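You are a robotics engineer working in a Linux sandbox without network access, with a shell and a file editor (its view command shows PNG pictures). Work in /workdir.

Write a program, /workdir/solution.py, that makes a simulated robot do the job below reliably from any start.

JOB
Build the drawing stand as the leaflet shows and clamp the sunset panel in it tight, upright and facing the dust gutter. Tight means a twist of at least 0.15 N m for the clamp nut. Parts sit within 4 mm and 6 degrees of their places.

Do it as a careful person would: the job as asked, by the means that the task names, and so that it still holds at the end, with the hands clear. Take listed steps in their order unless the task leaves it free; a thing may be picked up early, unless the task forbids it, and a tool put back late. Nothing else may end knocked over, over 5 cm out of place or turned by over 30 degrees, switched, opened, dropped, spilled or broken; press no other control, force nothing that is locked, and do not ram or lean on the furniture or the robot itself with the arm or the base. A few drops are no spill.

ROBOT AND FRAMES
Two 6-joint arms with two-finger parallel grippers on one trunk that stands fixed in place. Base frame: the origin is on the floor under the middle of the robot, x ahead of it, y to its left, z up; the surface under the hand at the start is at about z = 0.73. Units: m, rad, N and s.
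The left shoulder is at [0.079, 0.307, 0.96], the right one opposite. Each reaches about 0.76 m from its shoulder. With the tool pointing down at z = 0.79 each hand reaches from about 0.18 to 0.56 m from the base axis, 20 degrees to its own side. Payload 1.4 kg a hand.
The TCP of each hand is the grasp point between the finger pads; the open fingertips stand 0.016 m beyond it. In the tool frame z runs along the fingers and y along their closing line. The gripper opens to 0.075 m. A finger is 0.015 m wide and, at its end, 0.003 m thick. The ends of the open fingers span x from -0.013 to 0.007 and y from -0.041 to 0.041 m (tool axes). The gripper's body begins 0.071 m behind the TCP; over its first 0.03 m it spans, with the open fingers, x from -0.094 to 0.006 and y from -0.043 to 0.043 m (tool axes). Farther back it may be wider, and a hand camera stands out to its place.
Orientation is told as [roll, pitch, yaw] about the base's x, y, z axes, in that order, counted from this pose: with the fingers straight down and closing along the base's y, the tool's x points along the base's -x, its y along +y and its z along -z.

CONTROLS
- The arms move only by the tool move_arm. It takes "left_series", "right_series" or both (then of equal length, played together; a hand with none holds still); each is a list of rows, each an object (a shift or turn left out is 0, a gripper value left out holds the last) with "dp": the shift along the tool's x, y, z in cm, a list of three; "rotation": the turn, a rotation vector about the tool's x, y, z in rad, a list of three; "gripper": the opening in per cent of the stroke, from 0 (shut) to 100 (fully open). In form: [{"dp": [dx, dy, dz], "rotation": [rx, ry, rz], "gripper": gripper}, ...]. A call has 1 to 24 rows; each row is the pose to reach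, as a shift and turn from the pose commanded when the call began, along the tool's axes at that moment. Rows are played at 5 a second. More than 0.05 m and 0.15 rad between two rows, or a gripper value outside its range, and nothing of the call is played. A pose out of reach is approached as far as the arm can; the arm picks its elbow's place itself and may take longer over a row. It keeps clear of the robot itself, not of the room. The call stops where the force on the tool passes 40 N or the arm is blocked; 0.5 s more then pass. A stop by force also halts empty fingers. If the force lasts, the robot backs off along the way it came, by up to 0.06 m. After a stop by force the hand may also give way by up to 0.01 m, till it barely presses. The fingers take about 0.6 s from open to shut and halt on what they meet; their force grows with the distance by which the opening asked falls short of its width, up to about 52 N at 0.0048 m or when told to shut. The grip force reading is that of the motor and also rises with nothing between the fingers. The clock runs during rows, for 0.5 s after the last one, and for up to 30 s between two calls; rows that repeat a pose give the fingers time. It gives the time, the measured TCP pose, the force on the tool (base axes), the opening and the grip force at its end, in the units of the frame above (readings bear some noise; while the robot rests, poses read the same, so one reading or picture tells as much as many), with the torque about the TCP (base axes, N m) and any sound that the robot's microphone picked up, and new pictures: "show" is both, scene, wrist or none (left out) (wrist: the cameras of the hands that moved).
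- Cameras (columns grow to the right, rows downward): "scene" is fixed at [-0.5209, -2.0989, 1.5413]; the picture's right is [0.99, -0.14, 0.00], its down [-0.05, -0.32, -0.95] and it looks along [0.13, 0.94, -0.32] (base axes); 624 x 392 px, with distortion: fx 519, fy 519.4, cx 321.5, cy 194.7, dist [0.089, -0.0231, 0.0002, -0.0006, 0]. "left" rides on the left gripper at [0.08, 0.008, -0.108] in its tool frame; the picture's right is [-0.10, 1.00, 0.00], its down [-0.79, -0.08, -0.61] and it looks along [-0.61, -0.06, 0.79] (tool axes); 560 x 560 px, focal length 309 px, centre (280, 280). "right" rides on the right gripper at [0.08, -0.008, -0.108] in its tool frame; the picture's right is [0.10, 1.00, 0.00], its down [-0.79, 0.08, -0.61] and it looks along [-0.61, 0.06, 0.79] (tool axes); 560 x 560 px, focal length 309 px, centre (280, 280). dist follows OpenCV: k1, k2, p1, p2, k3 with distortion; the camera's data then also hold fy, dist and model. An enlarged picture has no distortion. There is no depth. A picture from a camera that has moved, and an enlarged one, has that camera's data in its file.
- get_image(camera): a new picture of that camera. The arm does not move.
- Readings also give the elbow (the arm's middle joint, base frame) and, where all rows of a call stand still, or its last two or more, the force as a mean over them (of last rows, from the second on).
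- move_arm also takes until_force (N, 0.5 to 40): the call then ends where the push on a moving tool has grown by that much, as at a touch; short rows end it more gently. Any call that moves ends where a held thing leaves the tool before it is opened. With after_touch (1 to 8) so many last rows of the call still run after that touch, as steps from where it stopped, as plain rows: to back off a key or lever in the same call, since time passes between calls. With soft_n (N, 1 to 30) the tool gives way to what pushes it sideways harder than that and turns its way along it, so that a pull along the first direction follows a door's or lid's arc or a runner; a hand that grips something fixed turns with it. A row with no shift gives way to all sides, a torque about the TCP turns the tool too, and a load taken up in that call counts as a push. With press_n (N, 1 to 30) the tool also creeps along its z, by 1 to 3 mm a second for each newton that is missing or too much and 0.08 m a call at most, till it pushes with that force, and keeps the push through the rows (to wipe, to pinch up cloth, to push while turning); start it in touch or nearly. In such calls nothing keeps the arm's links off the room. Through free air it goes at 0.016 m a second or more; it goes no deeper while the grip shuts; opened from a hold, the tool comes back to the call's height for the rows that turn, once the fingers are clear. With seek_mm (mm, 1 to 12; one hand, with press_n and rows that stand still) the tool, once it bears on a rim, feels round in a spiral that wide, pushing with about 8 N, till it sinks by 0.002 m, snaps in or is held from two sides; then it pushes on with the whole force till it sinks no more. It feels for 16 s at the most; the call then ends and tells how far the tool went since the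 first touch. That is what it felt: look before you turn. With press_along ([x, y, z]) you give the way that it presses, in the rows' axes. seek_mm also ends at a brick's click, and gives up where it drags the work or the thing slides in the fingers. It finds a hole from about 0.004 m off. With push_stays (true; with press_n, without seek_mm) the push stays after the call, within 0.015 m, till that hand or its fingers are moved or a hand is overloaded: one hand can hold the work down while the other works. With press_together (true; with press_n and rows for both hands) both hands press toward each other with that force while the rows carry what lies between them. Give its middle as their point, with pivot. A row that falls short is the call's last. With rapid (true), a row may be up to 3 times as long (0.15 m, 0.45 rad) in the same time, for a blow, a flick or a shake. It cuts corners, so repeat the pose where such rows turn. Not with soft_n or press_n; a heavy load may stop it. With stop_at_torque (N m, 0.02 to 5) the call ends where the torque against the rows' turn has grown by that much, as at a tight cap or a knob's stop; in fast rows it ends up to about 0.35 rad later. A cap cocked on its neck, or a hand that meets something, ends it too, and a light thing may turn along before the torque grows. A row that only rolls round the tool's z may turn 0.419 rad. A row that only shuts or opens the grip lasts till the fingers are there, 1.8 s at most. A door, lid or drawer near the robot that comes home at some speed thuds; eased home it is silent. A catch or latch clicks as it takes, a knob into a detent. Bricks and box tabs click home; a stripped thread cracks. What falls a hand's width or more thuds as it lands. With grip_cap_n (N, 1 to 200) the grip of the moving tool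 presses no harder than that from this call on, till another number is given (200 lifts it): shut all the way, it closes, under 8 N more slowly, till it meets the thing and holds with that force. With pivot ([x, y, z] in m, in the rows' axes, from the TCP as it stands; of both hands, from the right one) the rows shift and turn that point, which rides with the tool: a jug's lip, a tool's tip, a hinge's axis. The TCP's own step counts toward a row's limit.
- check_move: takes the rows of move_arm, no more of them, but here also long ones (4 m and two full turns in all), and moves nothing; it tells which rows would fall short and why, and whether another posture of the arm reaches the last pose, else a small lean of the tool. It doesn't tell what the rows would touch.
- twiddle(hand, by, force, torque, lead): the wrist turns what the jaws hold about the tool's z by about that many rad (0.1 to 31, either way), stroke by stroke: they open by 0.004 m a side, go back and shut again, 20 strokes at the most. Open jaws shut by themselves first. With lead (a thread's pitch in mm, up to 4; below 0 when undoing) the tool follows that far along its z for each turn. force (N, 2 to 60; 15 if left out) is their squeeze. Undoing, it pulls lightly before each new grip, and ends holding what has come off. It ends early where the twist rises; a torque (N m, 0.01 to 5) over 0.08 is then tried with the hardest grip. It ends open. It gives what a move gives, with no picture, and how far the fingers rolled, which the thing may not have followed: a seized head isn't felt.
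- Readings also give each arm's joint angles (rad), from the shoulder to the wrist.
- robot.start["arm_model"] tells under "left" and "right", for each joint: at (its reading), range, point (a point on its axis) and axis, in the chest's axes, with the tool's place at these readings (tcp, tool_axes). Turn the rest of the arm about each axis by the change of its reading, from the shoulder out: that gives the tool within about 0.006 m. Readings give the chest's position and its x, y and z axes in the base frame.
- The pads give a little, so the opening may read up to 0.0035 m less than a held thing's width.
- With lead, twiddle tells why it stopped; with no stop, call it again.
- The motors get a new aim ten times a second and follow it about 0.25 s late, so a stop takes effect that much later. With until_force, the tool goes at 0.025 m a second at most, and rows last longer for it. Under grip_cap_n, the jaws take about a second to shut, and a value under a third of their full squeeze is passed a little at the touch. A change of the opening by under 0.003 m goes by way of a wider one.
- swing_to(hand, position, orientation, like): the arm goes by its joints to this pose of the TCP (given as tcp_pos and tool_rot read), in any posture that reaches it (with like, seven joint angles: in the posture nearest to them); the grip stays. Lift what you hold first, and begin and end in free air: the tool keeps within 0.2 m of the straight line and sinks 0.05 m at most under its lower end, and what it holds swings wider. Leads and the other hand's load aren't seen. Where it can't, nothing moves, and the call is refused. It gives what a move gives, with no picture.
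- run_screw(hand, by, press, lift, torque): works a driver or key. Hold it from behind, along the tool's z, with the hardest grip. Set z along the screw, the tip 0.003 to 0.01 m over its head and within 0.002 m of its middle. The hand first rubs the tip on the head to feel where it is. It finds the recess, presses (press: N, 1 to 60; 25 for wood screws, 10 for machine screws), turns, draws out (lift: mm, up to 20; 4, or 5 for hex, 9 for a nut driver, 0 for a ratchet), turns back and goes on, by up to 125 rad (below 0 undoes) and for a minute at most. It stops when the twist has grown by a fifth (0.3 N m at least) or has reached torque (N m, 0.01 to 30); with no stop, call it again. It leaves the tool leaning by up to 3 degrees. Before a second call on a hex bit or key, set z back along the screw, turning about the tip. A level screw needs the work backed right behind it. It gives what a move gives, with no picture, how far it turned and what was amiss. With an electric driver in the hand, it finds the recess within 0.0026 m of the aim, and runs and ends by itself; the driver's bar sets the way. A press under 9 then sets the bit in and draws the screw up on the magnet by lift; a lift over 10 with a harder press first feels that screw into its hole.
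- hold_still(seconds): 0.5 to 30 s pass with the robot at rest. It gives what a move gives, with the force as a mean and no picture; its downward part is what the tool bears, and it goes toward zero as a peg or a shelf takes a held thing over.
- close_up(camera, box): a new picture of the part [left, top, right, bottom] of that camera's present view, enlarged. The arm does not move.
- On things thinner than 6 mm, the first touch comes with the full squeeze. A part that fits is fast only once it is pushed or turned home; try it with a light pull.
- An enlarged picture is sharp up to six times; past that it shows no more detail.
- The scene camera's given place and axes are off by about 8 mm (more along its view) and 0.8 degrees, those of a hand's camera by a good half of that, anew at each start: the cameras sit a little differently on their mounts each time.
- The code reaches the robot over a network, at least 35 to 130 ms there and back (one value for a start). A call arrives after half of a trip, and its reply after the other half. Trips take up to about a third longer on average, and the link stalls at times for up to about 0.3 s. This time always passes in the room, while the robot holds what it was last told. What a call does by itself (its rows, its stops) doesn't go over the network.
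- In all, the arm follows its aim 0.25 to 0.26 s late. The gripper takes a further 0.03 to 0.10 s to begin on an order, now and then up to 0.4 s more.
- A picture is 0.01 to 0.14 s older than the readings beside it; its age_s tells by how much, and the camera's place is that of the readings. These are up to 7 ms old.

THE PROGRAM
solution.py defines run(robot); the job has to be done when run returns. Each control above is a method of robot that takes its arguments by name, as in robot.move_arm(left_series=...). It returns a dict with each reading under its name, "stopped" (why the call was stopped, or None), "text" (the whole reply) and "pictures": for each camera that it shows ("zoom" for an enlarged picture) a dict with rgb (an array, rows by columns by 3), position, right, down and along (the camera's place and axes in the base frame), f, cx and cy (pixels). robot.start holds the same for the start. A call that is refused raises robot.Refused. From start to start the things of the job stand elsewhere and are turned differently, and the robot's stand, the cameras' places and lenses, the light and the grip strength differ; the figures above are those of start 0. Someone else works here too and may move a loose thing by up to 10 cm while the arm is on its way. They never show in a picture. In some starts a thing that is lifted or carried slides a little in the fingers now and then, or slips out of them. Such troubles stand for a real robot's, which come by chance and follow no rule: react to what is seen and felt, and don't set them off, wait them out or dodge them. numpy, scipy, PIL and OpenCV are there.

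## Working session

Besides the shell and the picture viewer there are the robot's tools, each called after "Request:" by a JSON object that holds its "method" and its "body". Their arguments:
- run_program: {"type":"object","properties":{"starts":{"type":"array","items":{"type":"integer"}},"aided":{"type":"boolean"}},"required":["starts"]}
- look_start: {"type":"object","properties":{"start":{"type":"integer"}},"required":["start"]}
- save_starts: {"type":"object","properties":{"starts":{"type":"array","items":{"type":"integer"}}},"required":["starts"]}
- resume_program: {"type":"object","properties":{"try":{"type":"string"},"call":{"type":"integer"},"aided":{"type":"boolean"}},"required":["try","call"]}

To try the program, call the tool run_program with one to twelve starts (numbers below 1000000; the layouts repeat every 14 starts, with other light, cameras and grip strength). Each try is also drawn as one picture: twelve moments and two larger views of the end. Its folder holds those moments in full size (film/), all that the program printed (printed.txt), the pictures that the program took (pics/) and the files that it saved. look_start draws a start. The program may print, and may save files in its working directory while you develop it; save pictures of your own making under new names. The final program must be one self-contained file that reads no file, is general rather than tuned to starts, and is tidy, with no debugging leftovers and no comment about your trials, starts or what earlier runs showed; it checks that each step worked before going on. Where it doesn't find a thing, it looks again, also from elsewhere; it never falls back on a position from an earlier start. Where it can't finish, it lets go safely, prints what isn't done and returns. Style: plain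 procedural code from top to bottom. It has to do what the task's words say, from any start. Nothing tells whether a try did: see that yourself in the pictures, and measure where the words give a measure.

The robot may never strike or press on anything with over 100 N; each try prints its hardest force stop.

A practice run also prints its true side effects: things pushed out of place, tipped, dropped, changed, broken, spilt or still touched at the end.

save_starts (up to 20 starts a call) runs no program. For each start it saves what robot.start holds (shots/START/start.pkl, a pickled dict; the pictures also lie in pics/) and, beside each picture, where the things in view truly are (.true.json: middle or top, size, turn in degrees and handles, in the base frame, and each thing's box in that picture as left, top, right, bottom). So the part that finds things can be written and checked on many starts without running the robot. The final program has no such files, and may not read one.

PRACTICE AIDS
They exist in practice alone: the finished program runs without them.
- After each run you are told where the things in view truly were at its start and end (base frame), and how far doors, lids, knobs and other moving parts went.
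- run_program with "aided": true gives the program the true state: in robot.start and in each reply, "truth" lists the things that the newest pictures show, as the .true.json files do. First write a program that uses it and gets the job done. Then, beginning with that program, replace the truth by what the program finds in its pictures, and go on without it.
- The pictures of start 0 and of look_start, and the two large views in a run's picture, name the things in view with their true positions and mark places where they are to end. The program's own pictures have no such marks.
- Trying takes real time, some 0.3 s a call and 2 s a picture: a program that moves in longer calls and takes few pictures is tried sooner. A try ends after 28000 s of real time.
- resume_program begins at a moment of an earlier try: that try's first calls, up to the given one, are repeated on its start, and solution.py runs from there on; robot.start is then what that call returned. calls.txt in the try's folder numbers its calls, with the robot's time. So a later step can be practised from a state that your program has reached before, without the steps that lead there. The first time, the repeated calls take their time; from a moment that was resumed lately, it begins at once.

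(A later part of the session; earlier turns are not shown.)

```bash
cd /workdir; cat src/p3_filter.py src/p4_edges.py
```

```text
# ---------------------------------------------------------------- what is known, and how surely
# A hand has 24 states: the place of its root, its joints' zeros, their play, and its camera's mount.
# A thing has 6: its pose, in the frame of what carries it (a hand, another thing, or None for the room).

ROOT_DOUBT = [0.015, 0.006, 0.003, 0.005, 0.007, 0.002]
ZERO_DOUBT = [0.012, 0.012, 0.012, 0.055, 0.035, 0.04]
PLAY_DOUBT = np.array([0.0026, 0.0016, 0.0016, 0.003, 0.003, 0.003])
PLAY_RENEWAL = np.array([1.5, 0.2, 0.1, 0.05, 0.05, 0.05])
MOUNT_DOUBT = [0.005, 0.005, 0.005, 0.006, 0.006, 0.006]
ROOT_OFFSET = shift(z=0.005) @ turn(Y, -0.006)


def read_pose(reading, name):
    return frame(reading[name + "_tcp_pos"], Rotation.from_euler("xyz", reading[name + "_tool_rot"]).as_matrix()) @ DOWN


def picture_pose(picture):
    axes = np.c_[picture["right"], picture["down"], picture["along"]]
    return frame(picture["position"], Rotation.from_matrix(axes).as_matrix())


def new_world(robot):
    start, hands, things = robot.start, [], {}
    for name, side in (("left", 1), ("right", -1)):
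        shoulder, tool = shift(0.06, 0.3 * side, 0.96), read_pose(start, name)
        mount = inv(tool) @ picture_pose(start["pictures"][name])
        hands.append(SimpleNamespace(
            name=name, side=side, at=24 * len(hands), shoulder=shoulder, root=shoulder @ ROOT_OFFSET,
            zero=np.zeros(6), play=np.zeros(6), given_mount=mount, mount=mount, aim=tool,
            joints=solve_chain(shoulder, tool)[0], width=start[name + "_grip_width"]))
    for name, form in SHAPES.items():
        things[name] = SimpleNamespace(name=name, kind=name.split()[0], shape=form, at=48 + 6 * len(things),
                                       pose=None, carrier=None)
    doubt = np.r_[np.tile(np.r_[ROOT_DOUBT, ZERO_DOUBT, PLAY_DOUBT, MOUNT_DOUBT], 2), np.ones(6 * len(things))]
    return SimpleNamespace(robot=robot, reading=start, hands=hands, things=things, cov=np.diag(doubt ** 2),
                           random=np.random.default_rng(0))


def known(w):
    return [thing for thing in w.things.values() if thing.pose is not None]


def other_hand(w, hand):
    return w.hands[hand is w.hands[0]]


def is_hand(carrier):
    return hasattr(carrier, "joints")


def place_of(item):
    """The pose in the room of a thing, of a hand's tool, or of the room itself (None)."""
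    if item is None:
        return np.eye(4)
    return tool_pose(item) if is_hand(item) else place_of(item.carrier) @ item.pose


def sensitivity(w, item):
    """How the states move a thing or a tool, as twists in the room's frame."""
    if item is None:
        return np.zeros((6, len(w.cov)))
    if is_hand(item):
        J = sensitivity(w, None)
        axes = np.array([adjoint(F)[:, 3 + axis] for F, axis in zip(true_chain(item), JOINT_AXES)]).T
        J[:, item.at:item.at + 18] = np.c_[adjoint(item.root), axes, axes]
    else:
        J = sensitivity(w, item.carrier)
        J[:, item.at:item.at + 6] = adjoint(place_of(item))
    return J


def as_seen(w, hand, item):
    """The pose of a thing or tool in a hand's camera, and how the states move it there, in its own axes."""
    T, camera = place_of(item), camera_pose(hand)
    J = sensitivity(w, item) - sensitivity(w, hand)
    J[:, hand.at + 18:hand.at + 24] -= adjoint(camera)
    return inv(camera) @ T, adjoint(inv(T)) @ J


def learn(w, G, change, information):
    """Kalman step: a measurement with this information has changed the estimate of G times the states."""
    gain = w.cov @ G.T
    spread = G @ gain
    step = gain @ np.linalg.solve(spread, change)
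    w.cov = w.cov - gain @ np.linalg.solve(np.eye(len(G)) + information @ spread, information) @ gain.T
    w.cov = (w.cov + w.cov.T) / 2
    for hand in w.hands:
        root, zero, play, mount = step[hand.at:hand.at + 24].reshape(4, 6)
        hand.root, hand.mount = hand.root @ twist(root), hand.mount @ twist(mount)
        hand.zero, hand.play = hand.zero + zero, hand.play + play
    for thing in known(w):
        thing.pose = thing.pose @ twist(step[thing.at:thing.at + 6])


def add_doubt(w, thing, doubt, about=None):
    """The thing may have moved by about this much, in the frame `about` (else the room's axes at its middle)."""
    T = place_of(thing)
    if about is None:
        about = frame(apply(T, thing.shape.bounds.mean(1)[None])[0])
    A = adjoint(inv(T) @ about) * doubt
    w.cov[thing.at:thing.at + 6, thing.at:thing.at + 6] += A @ A.T


def assume(w, thing, carrier, T, doubt, about=None):
    """Start afresh with a thing: it is at T in the room and moves with the carrier."""
    thing.carrier, thing.pose = carrier, inv(place_of(carrier)) @ T
    w.cov[thing.at:thing.at + 6] = w.cov[:, thing.at:thing.at + 6] = 0
    add_doubt(w, thing, doubt, about)


def note_joints(w, hand, joints):
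    """Take in an arm's joint readings; a joint that has moved settles anew within its play."""
    moved = abs(joints - hand.joints).sum()
    keep = np.exp(-moved / 1.5 - PLAY_RENEWAL * min(moved / 0.02, 1))
    play = slice(hand.at + 12, hand.at + 18)
    w.cov[play] *= keep[:, None]
    w.cov[:, play] *= keep
    w.cov[play, play] += np.diag((1 - keep ** 2) * PLAY_DOUBT ** 2)
    hand.joints, hand.play = joints, hand.play * keep


def recall(w, postures):
    """Set the arms, in thought only, to these joint readings."""
    for hand, joints in zip(w.hands, postures):
        note_joints(w, hand, joints)


def snapshot(w):
    return w.cov.copy(), [(item, dict(vars(item))) for item in (*w.hands, *w.things.values())]


def roll_back(w, state):
    w.cov = state[0].copy()
    for item, values in state[1]:
        vars(item).update(values)


# ---------------------------------------------------------------- following things by their edges

DIRECTIONS = 12
EDGE_NOISE = 0.3
SHAPE_NOISE = 0.0002
INDEPENDENT_EDGES = 40


def new_view(w, hand, picture):
    """Gradients and edge pixels of a picture and, for each direction, the distance (quarter pixels) to such an edge."""
    light = cv2.GaussianBlur((picture["rgb"].astype(np.float32) / 255) ** 2.2, (0, 0), 0.7)
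    gx, gy = (cv2.Scharr(351 * (light + 0.004) ** 0.227, -1, k, 1 - k) / 2 for k in (1, 0))
    edge = cv2.Canny(gx.astype(np.int16), gy.astype(np.int16), 40, 70, L2gradient=True) > 0
    angle = np.arctan2(*(cv2.blur(product.sum(2), (3, 3)) for product in (2 * gx * gy, gx * gx - gy * gy))) / 2
    distance = []
    for k in range(DIRECTIONS):
        alike = edge & (abs((angle * DIRECTIONS / PI - k + DIRECTIONS / 2) % DIRECTIONS - DIRECTIONS / 2) < 1.2)
        distance.append(np.minimum(4 * cv2.distanceTransform((~alike).astype(np.uint8), cv2.DIST_L2, 3), 255))
    pixels = np.argwhere(edge)[:, ::-1]
    return SimpleNamespace(hand=hand, postures=[h.joints for h in w.hands], picture=picture, f=picture["f"], size=len(light),
                           centre=np.array([picture["cx"], picture["cy"]]) - 0.5, distance=np.array(distance, np.uint8),
                           edge_pixels=np.stack([pixels, pixels + np.c_[-np.sin(angle[edge]), np.cos(angle[edge])]], 1),
                           gradients=[cv2.Scharr(light, -1, k, 1 - k) / 32 for k in (1, 0)],
                           gain=80 * (cv2.GaussianBlur(light, (0, 0), 1.5) + 0.004) ** -0.773,
                           tint=np.median(tints(picture["rgb"][::8, ::8]), (0, 1)))


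def tints(rgb):
    """The logarithms of red and of green over blue."""
    return np.log((rgb[..., :2] + 4.0) / (rgb[..., 2:] + 4.0))


def sector_of(normals):
    return np.rint(np.arctan2(normals[..., 1], normals[..., 0]) * DIRECTIONS / PI).astype(int) % DIRECTIONS


def project(view, points):
    return view.f * points[..., :2] / np.maximum(points[..., 2:], 0.01) + view.centre


def pixel_of(view, uv):
    """Rows and columns for picture points, kept inside the picture."""
    uv = np.clip(uv + 0.5, 0, view.size - 1).astype(int)
    return uv[..., 1], uv[..., 0]


def hidden_by(points, T, boxes, margin):
    """Which points (camera frame) lie behind the boxes of a thing at T (camera frame)."""
    eye = inv(T)[:3, 3]
    rays = (points @ T[:3, :3])[:, None] + 1e-12
    t0, t1 = (boxes[:, :, 0] - margin - eye) / rays, (boxes[:, :, 1] + margin - eye) / rays
    enter, leave = np.minimum(t0, t1).max(2), np.maximum(t0, t1).min(2)
    reach = 1 - 3 * max(margin, 0) / norm(points, axis=1)[:, None]
    return ((enter < leave) & (enter < reach) & (leave > 0)).any(1)


def sight_blockers(w, hand, item):
    """Everything but the item that may hide it from the hand's camera, as poses with boxes."""
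    to_camera = inv(camera_pose(hand))
    blockers = [(to_camera @ place_of(t), t.shape.boxes) for t in known(w) if t is not item]
    blockers += [(to_camera @ tool_pose(h), gripper_boxes(h.width)) for h in w.hands]
    return blockers + [(to_camera, PLATFORM)]


def in_sight(view, points, blockers):
    uv = project(view, points)
    seen = (points[:, 2] > 0.03) & (uv > 4).all(1) & (uv < view.size - 5).all(1)
    for T, boxes in blockers:
        seen[seen] = ~hidden_by(points[seen], T, boxes, 0.0007)
    return seen


def visible_edges(view, form, T, blockers):
    """Points and weighted directions (the thing's frame) of the edge samples in sight with the thing at T."""
    points, along, radius = form.edges[:, :3], form.edges[:, 3:6], form.edges[:, 6:7]
    rays = points - inv(T)[:3, 3]
    across = np.cross(rays / norm(rays, axis=1)[:, None], along)
    points = points + radius * across / (norm(across, axis=1)[:, None] + 1e-9)
    seen = in_sight(view, apply(T, points), blockers) & (norm(across, axis=1) > 0.25)
    seen[seen] = ~hidden_by(apply(T, points[seen]), T, form.boxes, -0.0001)
    return points[seen], (along * form.edges[:, 7:])[seen]


def edge_normals(view, T, points, along):
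    uv = project(view, apply(T, points))
    step = project(view, apply(T, points + 1e-4 * along)) - uv
    return uv, step[..., ::-1] * [-1, 1] / (norm(step, axis=-1)[..., None] + 1e-12)


def find_edges(view, uv, normals, radius):
    """How far along each normal the likeliest edge lies, and how clear it is (0 to 1)."""
    steps, tangents = np.arange(-radius - 1, radius + 1.1, 0.5), normals[:, ::-1] * [1, -1]
    across, along, gain = 0, 0, view.gain[pixel_of(view, uv)][:, None] / 3
    for side in (-1.2, 0, 1.2):
        at = ((uv + side * tangents)[:, None] + steps[:, None] * normals[:, None]).astype(np.float32)
        gx, gy = (cv2.remap(g, at, None, cv2.INTER_CUBIC) * gain for g in view.gradients)
        across = across + gx * normals[:, None, :1] + gy * normals[:, None, 1:]
        along = along + gx * tangents[:, None, :1] + gy * tangents[:, None, 1:]
    across, along = norm(across, axis=2), norm(along, axis=2)[:, 1:-1]
    before, peak, after, steps = across[:, :-2], across[:, 1:-1], across[:, 2:], steps[1:-1]
    merit = (peak >= before) * (peak > after) * (peak > 2.5) * (peak > 2 * along) * np.sqrt(peak)
    merit = merit * np.exp(-0.5 * (steps / (0.6 * radius)) ** 2)
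    best = np.arange(len(uv)), merit.argmax(1)
    before, peak, after = before[best], peak[best], after[best]
    fine = np.clip(0.25 * (before - after) / (before - 2 * peak + after - 1e-9), -0.5, 0.5)
    return steps[best[1]] + fine, (merit[best] > 0) * peak / (peak + 6)


def edge_jacobian(view, T, points, normals):
    seen = apply(T, points)
    depth = seen[:, 2:]
    pull = view.f / depth * np.c_[normals, -(normals * seen[:, :2]).sum(1)[:, None] / depth] @ T[:3, :3]
    return np.c_[pull, np.cross(points, pull)]


def edge_weights(J, along):
    """The information in each sample: the picture and the shape both err, and neighbouring samples err alike."""
    noise = EDGE_NOISE ** 2 + (SHAPE_NOISE * norm(J[:, :3], axis=1)) ** 2
    return norm(along, axis=1) * min(0.5, INDEPENDENT_EDGES / len(J)) / noise


def refine_pose(view, form, expected, spread, change, blockers):
    """Pull a shape onto the nearest edges, starting at `expected` changed by a twist."""
    prior = inv(spread)
    for k, radius in enumerate((4, 3, 2, 2)):
        T = expected @ twist(change)
        if k % 2 == 0:
            points, along = visible_edges(view, form, T, blockers)
        if len(points) < 15:
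            return None
        uv, normals = edge_normals(view, T, points, along)
        offset, clarity = find_edges(view, uv, normals, radius)
        found = uv + offset[:, None] * normals
        for _ in range(3):
            miss = ((found - project(view, apply(T, points))) * normals).sum(1)
            J = edge_jacobian(view, T, points, normals)
            off = miss / np.hypot(1, 2 * SHAPE_NOISE * norm(J[:, :3], axis=1))
            weight = clarity / (1 + (off / (0.3 * radius)) ** 2) ** 2 * edge_weights(J, along)
            information = J.T @ (J * weight[:, None])
            T = T @ twist(np.linalg.solve(information + prior, J.T @ (weight * miss) - prior @ change))
            change = untwist(inv(expected) @ T)
    match = (np.sqrt(clarity) * np.exp(-0.5 * (off / 0.7) ** 2)).mean()
    surprise, met = change @ prior @ change, (abs(off) < 0.9) & (clarity > 0)
    crossing = (abs(along) < 0.7) * norm(along, axis=1)[:, None]
    return SimpleNamespace(change=change, information=information, count=len(points), surprise=surprise, share=met.mean(),
                           support=((met @ crossing + 2) / (crossing.sum(0) + 3)).min(), merit=match - 0.004 * surprise)


def likely_changes(w, view, points, along, expected, spread):
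    """A few twists, within the spread, that bring edge samples near to edges: a swarm that narrows step by step."""
    pick = w.random.permutation(len(points))[:90]
    points, along = points[pick], along[pick]
    root = np.linalg.cholesky(spread)
    effect = edge_jacobian(view, expected, points, edge_normals(view, expected, points, along)[1]) @ root
    _, pixels, axes = np.linalg.svd(effect / math.sqrt(len(points)), full_matrices=False)
    root, blur = root @ axes.T, pixels[0] / 2
    swarm = w.random.normal(size=(int(np.clip(120 * pixels[1], 200, 2500)), 6)) * 1.3
    while blur > 0.5:
        uv, normals = edge_normals(view, expected @ twist(swarm @ root.T), points, along)
        distance = view.distance[(sector_of(normals), *pixel_of(view, uv))] / 4
        merit = (1 / (1 + (distance / max(blur, 1.2)) ** 2)).mean(1) - 0.003 * (swarm ** 2).sum(1)
        ranked, leaders = swarm[np.argsort(-merit)], []
        while len(ranked) and len(leaders) < 16:
            leaders.append(ranked[0])
            ranked = ranked[norm((ranked - ranked[0]) * pixels, axis=1) > max(0.7 * blur, 1.5)]
        blur *= 0.62
        if blur <= 0.5:
            return list(np.array(leaders[:3]) @ root.T)
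        parents = np.array(leaders)[(len(leaders) * w.random.random(min(len(swarm), 900)) ** 2).astype(int)]
        swarm = np.r_[leaders, parents + w.random.normal(size=parents.shape) * np.minimum(0.6, blur / pixels)]
    return []


def fit_shape(w, view, form, expected, spread, blockers):
    """The best fit of a shape that is expected at a pose in the camera with this covariance, or None."""
    points, along = visible_edges(view, form, expected, blockers)
    if len(points) < 15:
        return None
    starts = [np.zeros(6)] + likely_changes(w, view, points, along, expected, spread)
    fits = [refine_pose(view, form, expected, spread, change, blockers) for change in starts]
    return max((fit for fit in fits if fit), key=lambda fit: fit.merit, default=None)


def fit_thing(w, view, thing):
    expected, G = as_seen(w, view.hand, thing)
    fit = fit_shape(w, view, thing.shape, expected, G @ w.cov @ G.T, sight_blockers(w, view.hand, thing))
    if fit:
        fit.G = G
    return fit


def follow_fingers(w, view):
    """Learn from the fingers' outline how the camera sits on the hand."""
    expected, G = as_seen(w, view.hand, view.hand)
    form = SimpleNamespace(edges=finger_edges(view.hand.width), boxes=np.zeros((0, 3, 2)))
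    fit = fit_shape(w, view, form, expected, G @ w.cov @ G.T, [])
    if fit and fit.share > 0.6:
        learn(w, G, fit.change, fit.information)
    return fit
```

```bash
cd /workdir; cat src/p5_motion.py src/p6_look.py
```

```text
# ---------------------------------------------------------------- keeping clear

PLATFORM = np.array([[[-0.2, 0.185], [-0.42, 0.42], [0.83, 0.89]]])
TABLE = np.array([[[-1, 2], [-2, 2], [0, TABLE_Z]]])
# In the drawing board's frame: the leaflet that stands on it, and the other kit with its leaflet beside it.
NEIGHBOURS = np.array([[-340, 100, 278 + 24 * k, 480, 0, 80 + 66 * k] for k in range(4)]
                      + [[-1200, -425, 20, 400, 0, 55], [-1200, -590, 0, 400, 0, 170], [-1200, -430, 260, 480, 0, 280]]
                      ).reshape(-1, 3, 2) * MM
# Balls (x, y, z, radius) that cover the links, by link.
ARM_BALLS = {1: np.array([[0, 0, z, 45] for z in (70, 140, 210, 264)]) * MM,
             2: np.array([[x, 0, min(x, 60), 40] for x in (50, 100, 150, 200, 245)]) * MM,
             3: np.array([[37, 0, 30, 36], [74, 0, 0, 36], [74, 0, 60, 40]]) * MM,
             6: np.array([[-44, 0, z, 33] for z in (-100, -130, -160, -185)]
                         + [[x, y, -76, 17] for x in (-79, -56, -32, -9) for y in (-44, -15, 15, 44)]
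                         + [[x, 0, -119, 15] for x in (0, 30, 60)] + [[87, y, -119, 19] for y in (-8, 8)]) * MM}
FINGER_BALLS = np.array([[x, thick / 2, min(z, 14.5), thick / 2] for z, back, thick in zip(FINGER_Z, FINGER_BACK, FINGER_THICK)
                         for x in np.linspace(back + thick / 2, 7 - thick / 2, 3)]) * MM
ARMS_GAP = 0.015


def finger_balls(width):
    finger = FINGER_BALLS + [0, width / 2, 0, 0]
    return np.r_[finger, finger * [1, -1, 1, 1]]


def thing_balls(thing):
    """Points all through a thing, as balls without size."""
    axes = [np.linspace(low, high, int((high - low) / 0.03) + 2) for low, high in thing.shape.bounds]
    return np.array(list(itertools.product(*axes, [0.0])))


def moved_balls(T, balls):
    middles = apply(T, balls[:, :3])
    return np.concatenate([middles, np.broadcast_to(balls[:, 3:], middles.shape[:-1] + (1,))], -1)


def arm_balls(hand, joints, width, load=None):
    frames = true_chain(hand, joints)
    parts = [moved_balls(frames[link], balls) for link, balls in ARM_BALLS.items()]
    parts.append(moved_balls(frames[6], finger_balls(width)))
    if load:
        parts.append(moved_balls(frames[6] @ load.pose, thing_balls(load)))
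    return np.concatenate(parts, -2)


def box_distance(points, boxes):
    beyond = abs(points[..., None, :] - boxes.mean(2)) - np.ptp(boxes, axis=2) / 2
    return (norm(np.maximum(beyond, 0), axis=-1) + np.minimum(beyond.max(-1), 0)).min(-1)


def gap_to(balls, solids):
    """The least distance of each set of balls from solids (poses with boxes); beyond 5 cm it is only a bound."""
    least = np.ones(balls.shape[:-2])
    for T, boxes in solids:
        points = (balls[..., :3] - T[:3, 3]) @ T[:3, :3]
        gap = box_distance(points, np.c_[boxes[:, :, 0].min(0), boxes[:, :, 1].max(0)][None]) - balls[..., 3]
        near = gap < 0.05
        if len(boxes) > 1 and near.any():
            gap[near] = box_distance(points[near], boxes) - balls[..., 3][near]
        least = np.minimum(least, gap.min(-1))
    return least


def gap_between(balls, others):
    apart = norm(balls[..., :, None, :3] - others[..., None, :, :3], axis=-1)
    return (apart - balls[..., :, None, 3] - others[..., None, :, 3]).min((-1, -2))


def held_by(w, hand):
    return next((thing for thing in known(w) if thing.carrier is hand), None)


def solids(w, without=()):
    """All that stands still, but for the things with these names."""
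    found = [(np.eye(4), PLATFORM), (np.eye(4), TABLE)]
    found += [(place_of(t), t.shape.boxes) for t in known(w) if not is_hand(t.carrier) and t.name not in without]
    if w.things["board"].pose is not None:
        found.append((place_of(w.things["board"]), NEIGHBOURS))
    return found


def clearance(w, hand, joints):
    """How far the arm, with what it holds, keeps from everything at each row of joint readings."""
    other = other_hand(w, hand)
    balls = arm_balls(hand, joints, hand.width, held_by(w, hand))
    others = arm_balls(other, other.joints, other.width, held_by(w, other))
    return np.minimum(gap_to(balls, solids(w)), gap_between(balls, others) - ARMS_GAP)


JOINT_LEVER = np.array([0.45, 0.45, 0.4, 0.25, 0.2, 0.13])


def free_route(w, hand, goal, gap):
    """Postures, from the present one to the goal, between which the joints can turn evenly and keep the gap; or None."""
    ends = np.array([hand.joints, goal])
    end_gaps = clearance(w, hand, ends) - 0.002
    tools = true_chain(hand, ends)[6]
    raised = [shift(z=up) @ T @ shift(z=-back) for T in tools for up in (0, 0.04, 0.09, 0.15, 0.21) for back in (0, 0.06, 0.12)]
    raised, room = joints_for(hand, np.array(raised))
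    near = np.repeat(raised, 3, 0) + w.random.normal(size=(3 * len(raised), 6)) * 0.15
    far = ends[0] + w.random.random((90, 1)) * (ends[1] - ends[0]) + w.random.normal([0, -0.3, -0.2, 0, 0, 0], 0.4, (90, 6))
    spare = np.r_[raised[room > 0], np.clip(np.r_[near, far], JOINT_LOW + 0.15, JOINT_HIGH - 0.15)]
    nodes = np.r_[ends, spare[clearance(w, hand, spare) > min(gap, *end_gaps)]]
    length = norm((nodes[:, None] - nodes) * JOINT_LEVER, axis=2)
    cost, passed = length + 0.05, set()

    def blocked(way):
        from_ends = norm((way[:, None] - ends) * JOINT_LEVER, axis=2)
        return (clearance(w, hand, way) < np.minimum(gap, (end_gaps + 0.05 * from_ends).min(1))).any()

    for _ in range(400):
        before = dijkstra(cost, indices=1, return_predecessors=True)[1]
        if before[0] < 0:
            break
        route = [0]
        while route[-1] != 1:
            route.append(before[route[-1]])
        for i, j in zip(route, route[1:]):
            way = np.linspace(nodes[i], nodes[j], int(length[i, j] / 0.012) + 4)
            if (i, j) not in passed and (blocked(way[2::5]) or blocked(way)):
                cost[[i, j]] *= 1.02
                cost[:, [i, j]] *= 1.02
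                cost[i, j] = cost[j, i] = 0
                break
            passed.add((i, j))
        else:
            return nodes[route]
    return None


# ---------------------------------------------------------------- moving

STROKE = 0.075
STIFFNESS = np.array([300, 300, 250, 14, 14, 11])
SHAKE = np.outer([1, -0.85, 0.7, -0.55, 0.4, -0.2, 0], [3, 5, -6, 14, -14, 12]) * 1e-3


def take_reading(w, reading):
    w.reading = reading
    for hand in w.hands:
        note_joints(w, hand, solve_chain(hand.shoulder, read_pose(reading, hand.name))[0])
        hand.width = reading[hand.name + "_grip_width"]


def aimed_joints(hand):
    return solve_chain(hand.shoulder, hand.aim)[0]


def aimed_pose(hand):
    """Where the tool would truly be if nothing held it back."""
    return true_chain(hand, aimed_joints(hand))[6]


def play(w, moves, opening=None, **options):
    """Play rows of joint readings, given as (hand, rows) pairs of equal length. Tells why it stopped, or None."""
    for first in range(0, len(moves[0][1]), 24):
        series, aims = {}, {}
        for hand, rows in moves:
            aims[hand.name] = chain(hand.shoulder, np.array(rows[first:first + 24]))[6]
            grip = {} if opening is None else {"gripper": float(np.clip(100 * opening / STROKE, 0, 100))}
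            series[hand.name + "_series"] = [{"dp": (100 * x[:3]).tolist(), "rotation": x[3:].tolist(), **grip}
                                             for x in untwist(inv(hand.aim) @ aims[hand.name])]
        take_reading(w, w.robot.move_arm(**series, **options))
        for hand, _ in moves:
            hand.aim = read_pose(w.reading, hand.name) if w.reading["stopped"] else aims[hand.name][-1]
        if w.reading["stopped"]:
            break
    return w.reading["stopped"]


def evenly(hand, postures, pace):
    """Rows through these postures, starting at the present aim, with the tool moving `pace` metres a row at most."""
    rows = [aimed_joints(hand)]
    for goal in postures:
        fine = chain(hand.shoulder, np.linspace(rows[-1], goal, 9))[6]
        steps = untwist(inv(fine[:-1]) @ fine[1:])
        longest = 8 * max(norm(steps[:, :3], axis=1).max(), norm(steps[:, 3:], axis=1).max() / 3)
        rows += list(np.linspace(rows[-1], goal, int(longest / pace) + 2)[1:])
    return rows[1:]


def go_through(w, hand, postures, pace, exactly=False, opening=None):
    """Move through free air. To end exactly, a dying shake frees the joints from their friction."""
    rows = evenly(hand, postures, pace)
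    stopped = play(w, [(hand, rows + list(rows[-1] + SHAKE if exactly else []))], opening)
    off = untwist(inv(hand.aim) @ read_pose(w.reading, hand.name))
    if exactly or norm(off[:3]) > 0.004 or norm(off[3:]) > 0.025:
        hand.aim = hand.aim @ twist(off * (0.6 if norm(off[:3]) < 0.002 else 1))
    if stopped or norm(off[:3]) > 0.02 or norm(off[3:]) > 0.1:
        raise Failed(f"the {hand.name} arm did not get there ({stopped or 'it fell short'})")


def travel(w, hand, joints, opening=None):
    """Go to a posture by a way that touches nothing."""
    if norm((joints - hand.joints) * JOINT_LEVER) > 0.003:
        routes = (free_route(w, hand, joints, gap) for gap in (0.015, 0.01, 0.005))
        route = next((route for route in routes if route is not None), None)
        if route is None:
            raise Failed(f"the {hand.name} arm has no free way")
        go_through(w, hand, route[1:], 0.03 if held_by(w, hand) else 0.043)
    if opening is not None and abs(opening - hand.width) > 0.002:
        set_grip(w, hand, opening)


def postures_for(hand, poses):
    joints, room = joints_for(hand, np.array(poses))
    if room.min() < -0.02:
        raise Failed(f"a pose is out of the {hand.name} arm's reach")
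    return joints


def straight(A, B):
    step = untwist(inv(A) @ B)
    return between(A, B, int(max(norm(step[:3]) / 0.02, norm(step[3:]) / 0.1)) + 1)


def glide(w, hand, T, pace=0.02, exactly=False, opening=None):
    """Take the tool straight to the pose T."""
    go_through(w, hand, postures_for(hand, straight(tool_pose(hand), T)), pace, exactly, opening)


def settle(w, hand, T, points, tolerance):
    """Correct the tool by its readings until these points (tool frame) are where they would be with it at T."""
    for _ in range(10):
        miss = (apply(tool_pose(hand), points) - apply(T, points)) * [1, 1, 0.6]
        if norm(miss, axis=1).max() < tolerance:
            break
        glide(w, hand, T, 0.008, True)
        tolerance *= 1.08


def press_through(w, hand, rows, **options):
    """Play rows whether or not something holds the tool back. A tremor keeps the joints free."""
    tremor = 0.6 * SHAKE[0] * (-1) ** np.arange(len(rows))[:, None]
    tremor[-1] = 0
    return play(w, [(hand, rows + tremor)], **options)


def bearing(hand, poses, point, forces):
    """Rows that hold the tool at these poses while a point of it (tool frame) bears on something with these forces."""
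    rows = postures_for(hand, poses)
    frames = true_chain(hand, rows)
    at = frames[6][:, :3, :3] @ point + frames[6][:, :3, 3]
    torques = [(F[:, :3, axis] * np.cross(at - F[:, :3, 3], forces)).sum(1) for F, axis in zip(frames, JOINT_AXES)]
    return rows + np.transpose(torques) / STIFFNESS


def set_grip(w, hand, opening, **options):
    play(w, [(hand, [aimed_joints(hand)])], opening, **options)


def park(w, hand):
    travel(w, hand, np.array([0.35 * hand.side, -0.35, 0.2, 1.25, 0, 0]), STROKE)


# ---------------------------------------------------------------- looking

def take_view(w, hand, zoom_on=None):
    """A new picture, enlarged round the given points of the room if they fill only a small part of it."""
    picture = None
    if zoom_on is not None:
        lens = w.robot.start["pictures"][hand.name]
        size, seen = len(lens["rgb"]), apply(inv(camera_pose(hand)), zoom_on)
        uv = lens["f"] * seen[:, :2] / np.maximum(seen[:, 2:], 0.01) + [lens["cx"], lens["cy"]]
        side = int(max(np.ptp(uv, axis=0).max() + 50, 160))
        if side < 0.8 * size:
            left, top = np.clip((uv.min(0) + uv.max(0) - side) / 2, 0, size - side).astype(int).tolist()
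            picture = w.robot.close_up(camera=hand.name, box=[left, top, left + side, top + side])["pictures"]["zoom"]
    picture = picture or w.robot.get_image(camera=hand.name)["pictures"][hand.name]
    note_joints(w, hand, solve_chain(hand.shoulder, picture_pose(picture) @ inv(hand.given_mount))[0])
    return new_view(w, hand, picture)


def loosen(w, thing, scale=1.0):
    """Allow for the thing having slid in the fingers, or having been pushed where it stands."""
    if is_hand(thing.carrier):
        add_doubt(w, thing, scale * np.array([0.006, 0.0015, 0.006, 0.03, 0.15, 0.03]), tool_pose(thing.carrier))
    else:
        add_doubt(w, thing, scale * np.array([0.01, 0.01, 0.002, 0.02, 0.02, 0.08]))


def follow_things(w, view, wanted=()):
    """Fit all known things in a view, the surest first. Gives the fits, with `good` set on those learnt from.

    A wanted thing that does not fit well is searched for farther from where it should be.
    """
    def sureness(thing):
        points = visible_edges(view, thing.shape, as_seen(w, view.hand, thing)[0], [])[0]
        return len(points) / (1e-6 + w.cov.diagonal()[thing.at:thing.at + 6] @ [1, 1, 1, 0.01, 0.01, 0.01]) ** 0.25

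    fits = {}
    for thing in sorted(known(w), key=sureness, reverse=True):
        fit = fit_thing(w, view, thing)
        if fit and fit.count >= 25:
            if thing.name in wanted and (fit.share < 0.65 or fit.support < 0.4 or fit.surprise > 25):
                cov = w.cov.copy()
                loosen(w, thing)
                wider = fit_thing(w, view, thing)
                if wider and wider.share > 0.55 and wider.merit > fit.merit + 0.03:
                    fit = wider
                else:
                    w.cov = cov
            fits[thing.name] = fit
            fit.good = fit.share > 0.55 and fit.support > 0.25 and fit.surprise < (35 if thing.name in wanted else 18)
            if fit.good:
                learn(w, fit.G, fit.change, fit.information)
    return fits


def look(w, hand, *wanted, zoom_on=None):
    """Take a picture and learn from it. Tells whether it showed all the wanted things."""
    names = {thing.name for thing in wanted}
    fits = follow_things(w, take_view(w, hand, zoom_on), names)
    return names <= {name for name, fit in fits.items() if fit.good}


def corners(thing, T=None):
    return apply(place_of(thing) if T is None else T, np.array(list(itertools.product(*thing.shape.bounds))))


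def middle(thing):
    return corners(thing).mean(0)


def doubt_left(w, hand, joints, spot, things):
    """How unsure the things' places near a spot would still be after a picture from this posture."""
    lens, present = w.robot.start["pictures"][hand.name], hand.joints
    view = SimpleNamespace(f=lens["f"], centre=np.array([lens["cx"], lens["cy"]]), size=len(lens["rgb"]))
    hand.joints, variance = joints, 0
    for thing in things:
        T, information = inv(camera_pose(hand)) @ place_of(thing), np.diag(np.repeat([0.003, 0.01], 3) ** -2.0)
        points, along = visible_edges(view, thing.shape, T, sight_blockers(w, hand, thing))
        if len(points) >= 35:
            J = edge_jacobian(view, T, points, edge_normals(view, T, points, along)[1])
            J = np.sqrt(edge_weights(J, along))[:, None] * J @ adjoint(inv(place_of(thing)) @ frame(spot))
            information += J.T @ J
        variance += inv(information).diagonal()[:3].sum()
    hand.joints = present
    return math.sqrt(variance)


def go_to_see(w, hand, spot, things):
    """Bring a camera to where it sees the things near a spot well. Tells whether there was such a place."""
    bearing, rise, roll, reach, dip = w.random.uniform([-PI, 0.1, -1.3, 0.16, 0.1], [PI, 1.45, 1.3, 0.34, 0.5], (6000, 5)).T
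    cameras = frame(spot) @ turn(Z, bearing) @ turn(X, PI / 2 + rise) @ turn(Z, roll) @ shift(z=-reach)
    joints, room = joints_for(hand, cameras @ turn(X, -dip) @ inv(hand.mount))
    joints = joints[room > 0.08][:600]
    joints = joints[clearance(w, hand, joints) > 0.03][:50]
    for posture in sorted(joints, key=lambda posture: doubt_left(w, hand, posture, spot, things))[:3]:
        try:
            travel(w, hand, posture)
            return True
        except Failed:
            continue
    return False


SURVEY = np.array([[-0.7, -0.15, -0.05, 1.42, 0, -0.5], [-0.3, 0.35, -0.15, 1.25, -0.15, 1.3], [-0.35, 0.28, 0.08, 0.7, -0.7, 0.7],
                   [-0.55, 0.4, -0.7, 1.42, 0.15, -0.4], [0.2, 0.35, -0.65, 1.42, 0, 0.1], [0.3, -0.2, 0.15, 1.42, 0, 0]])


def mirrored(hand, joints):
    return joints * [hand.side, 1, 1, 1, hand.side, hand.side]
```

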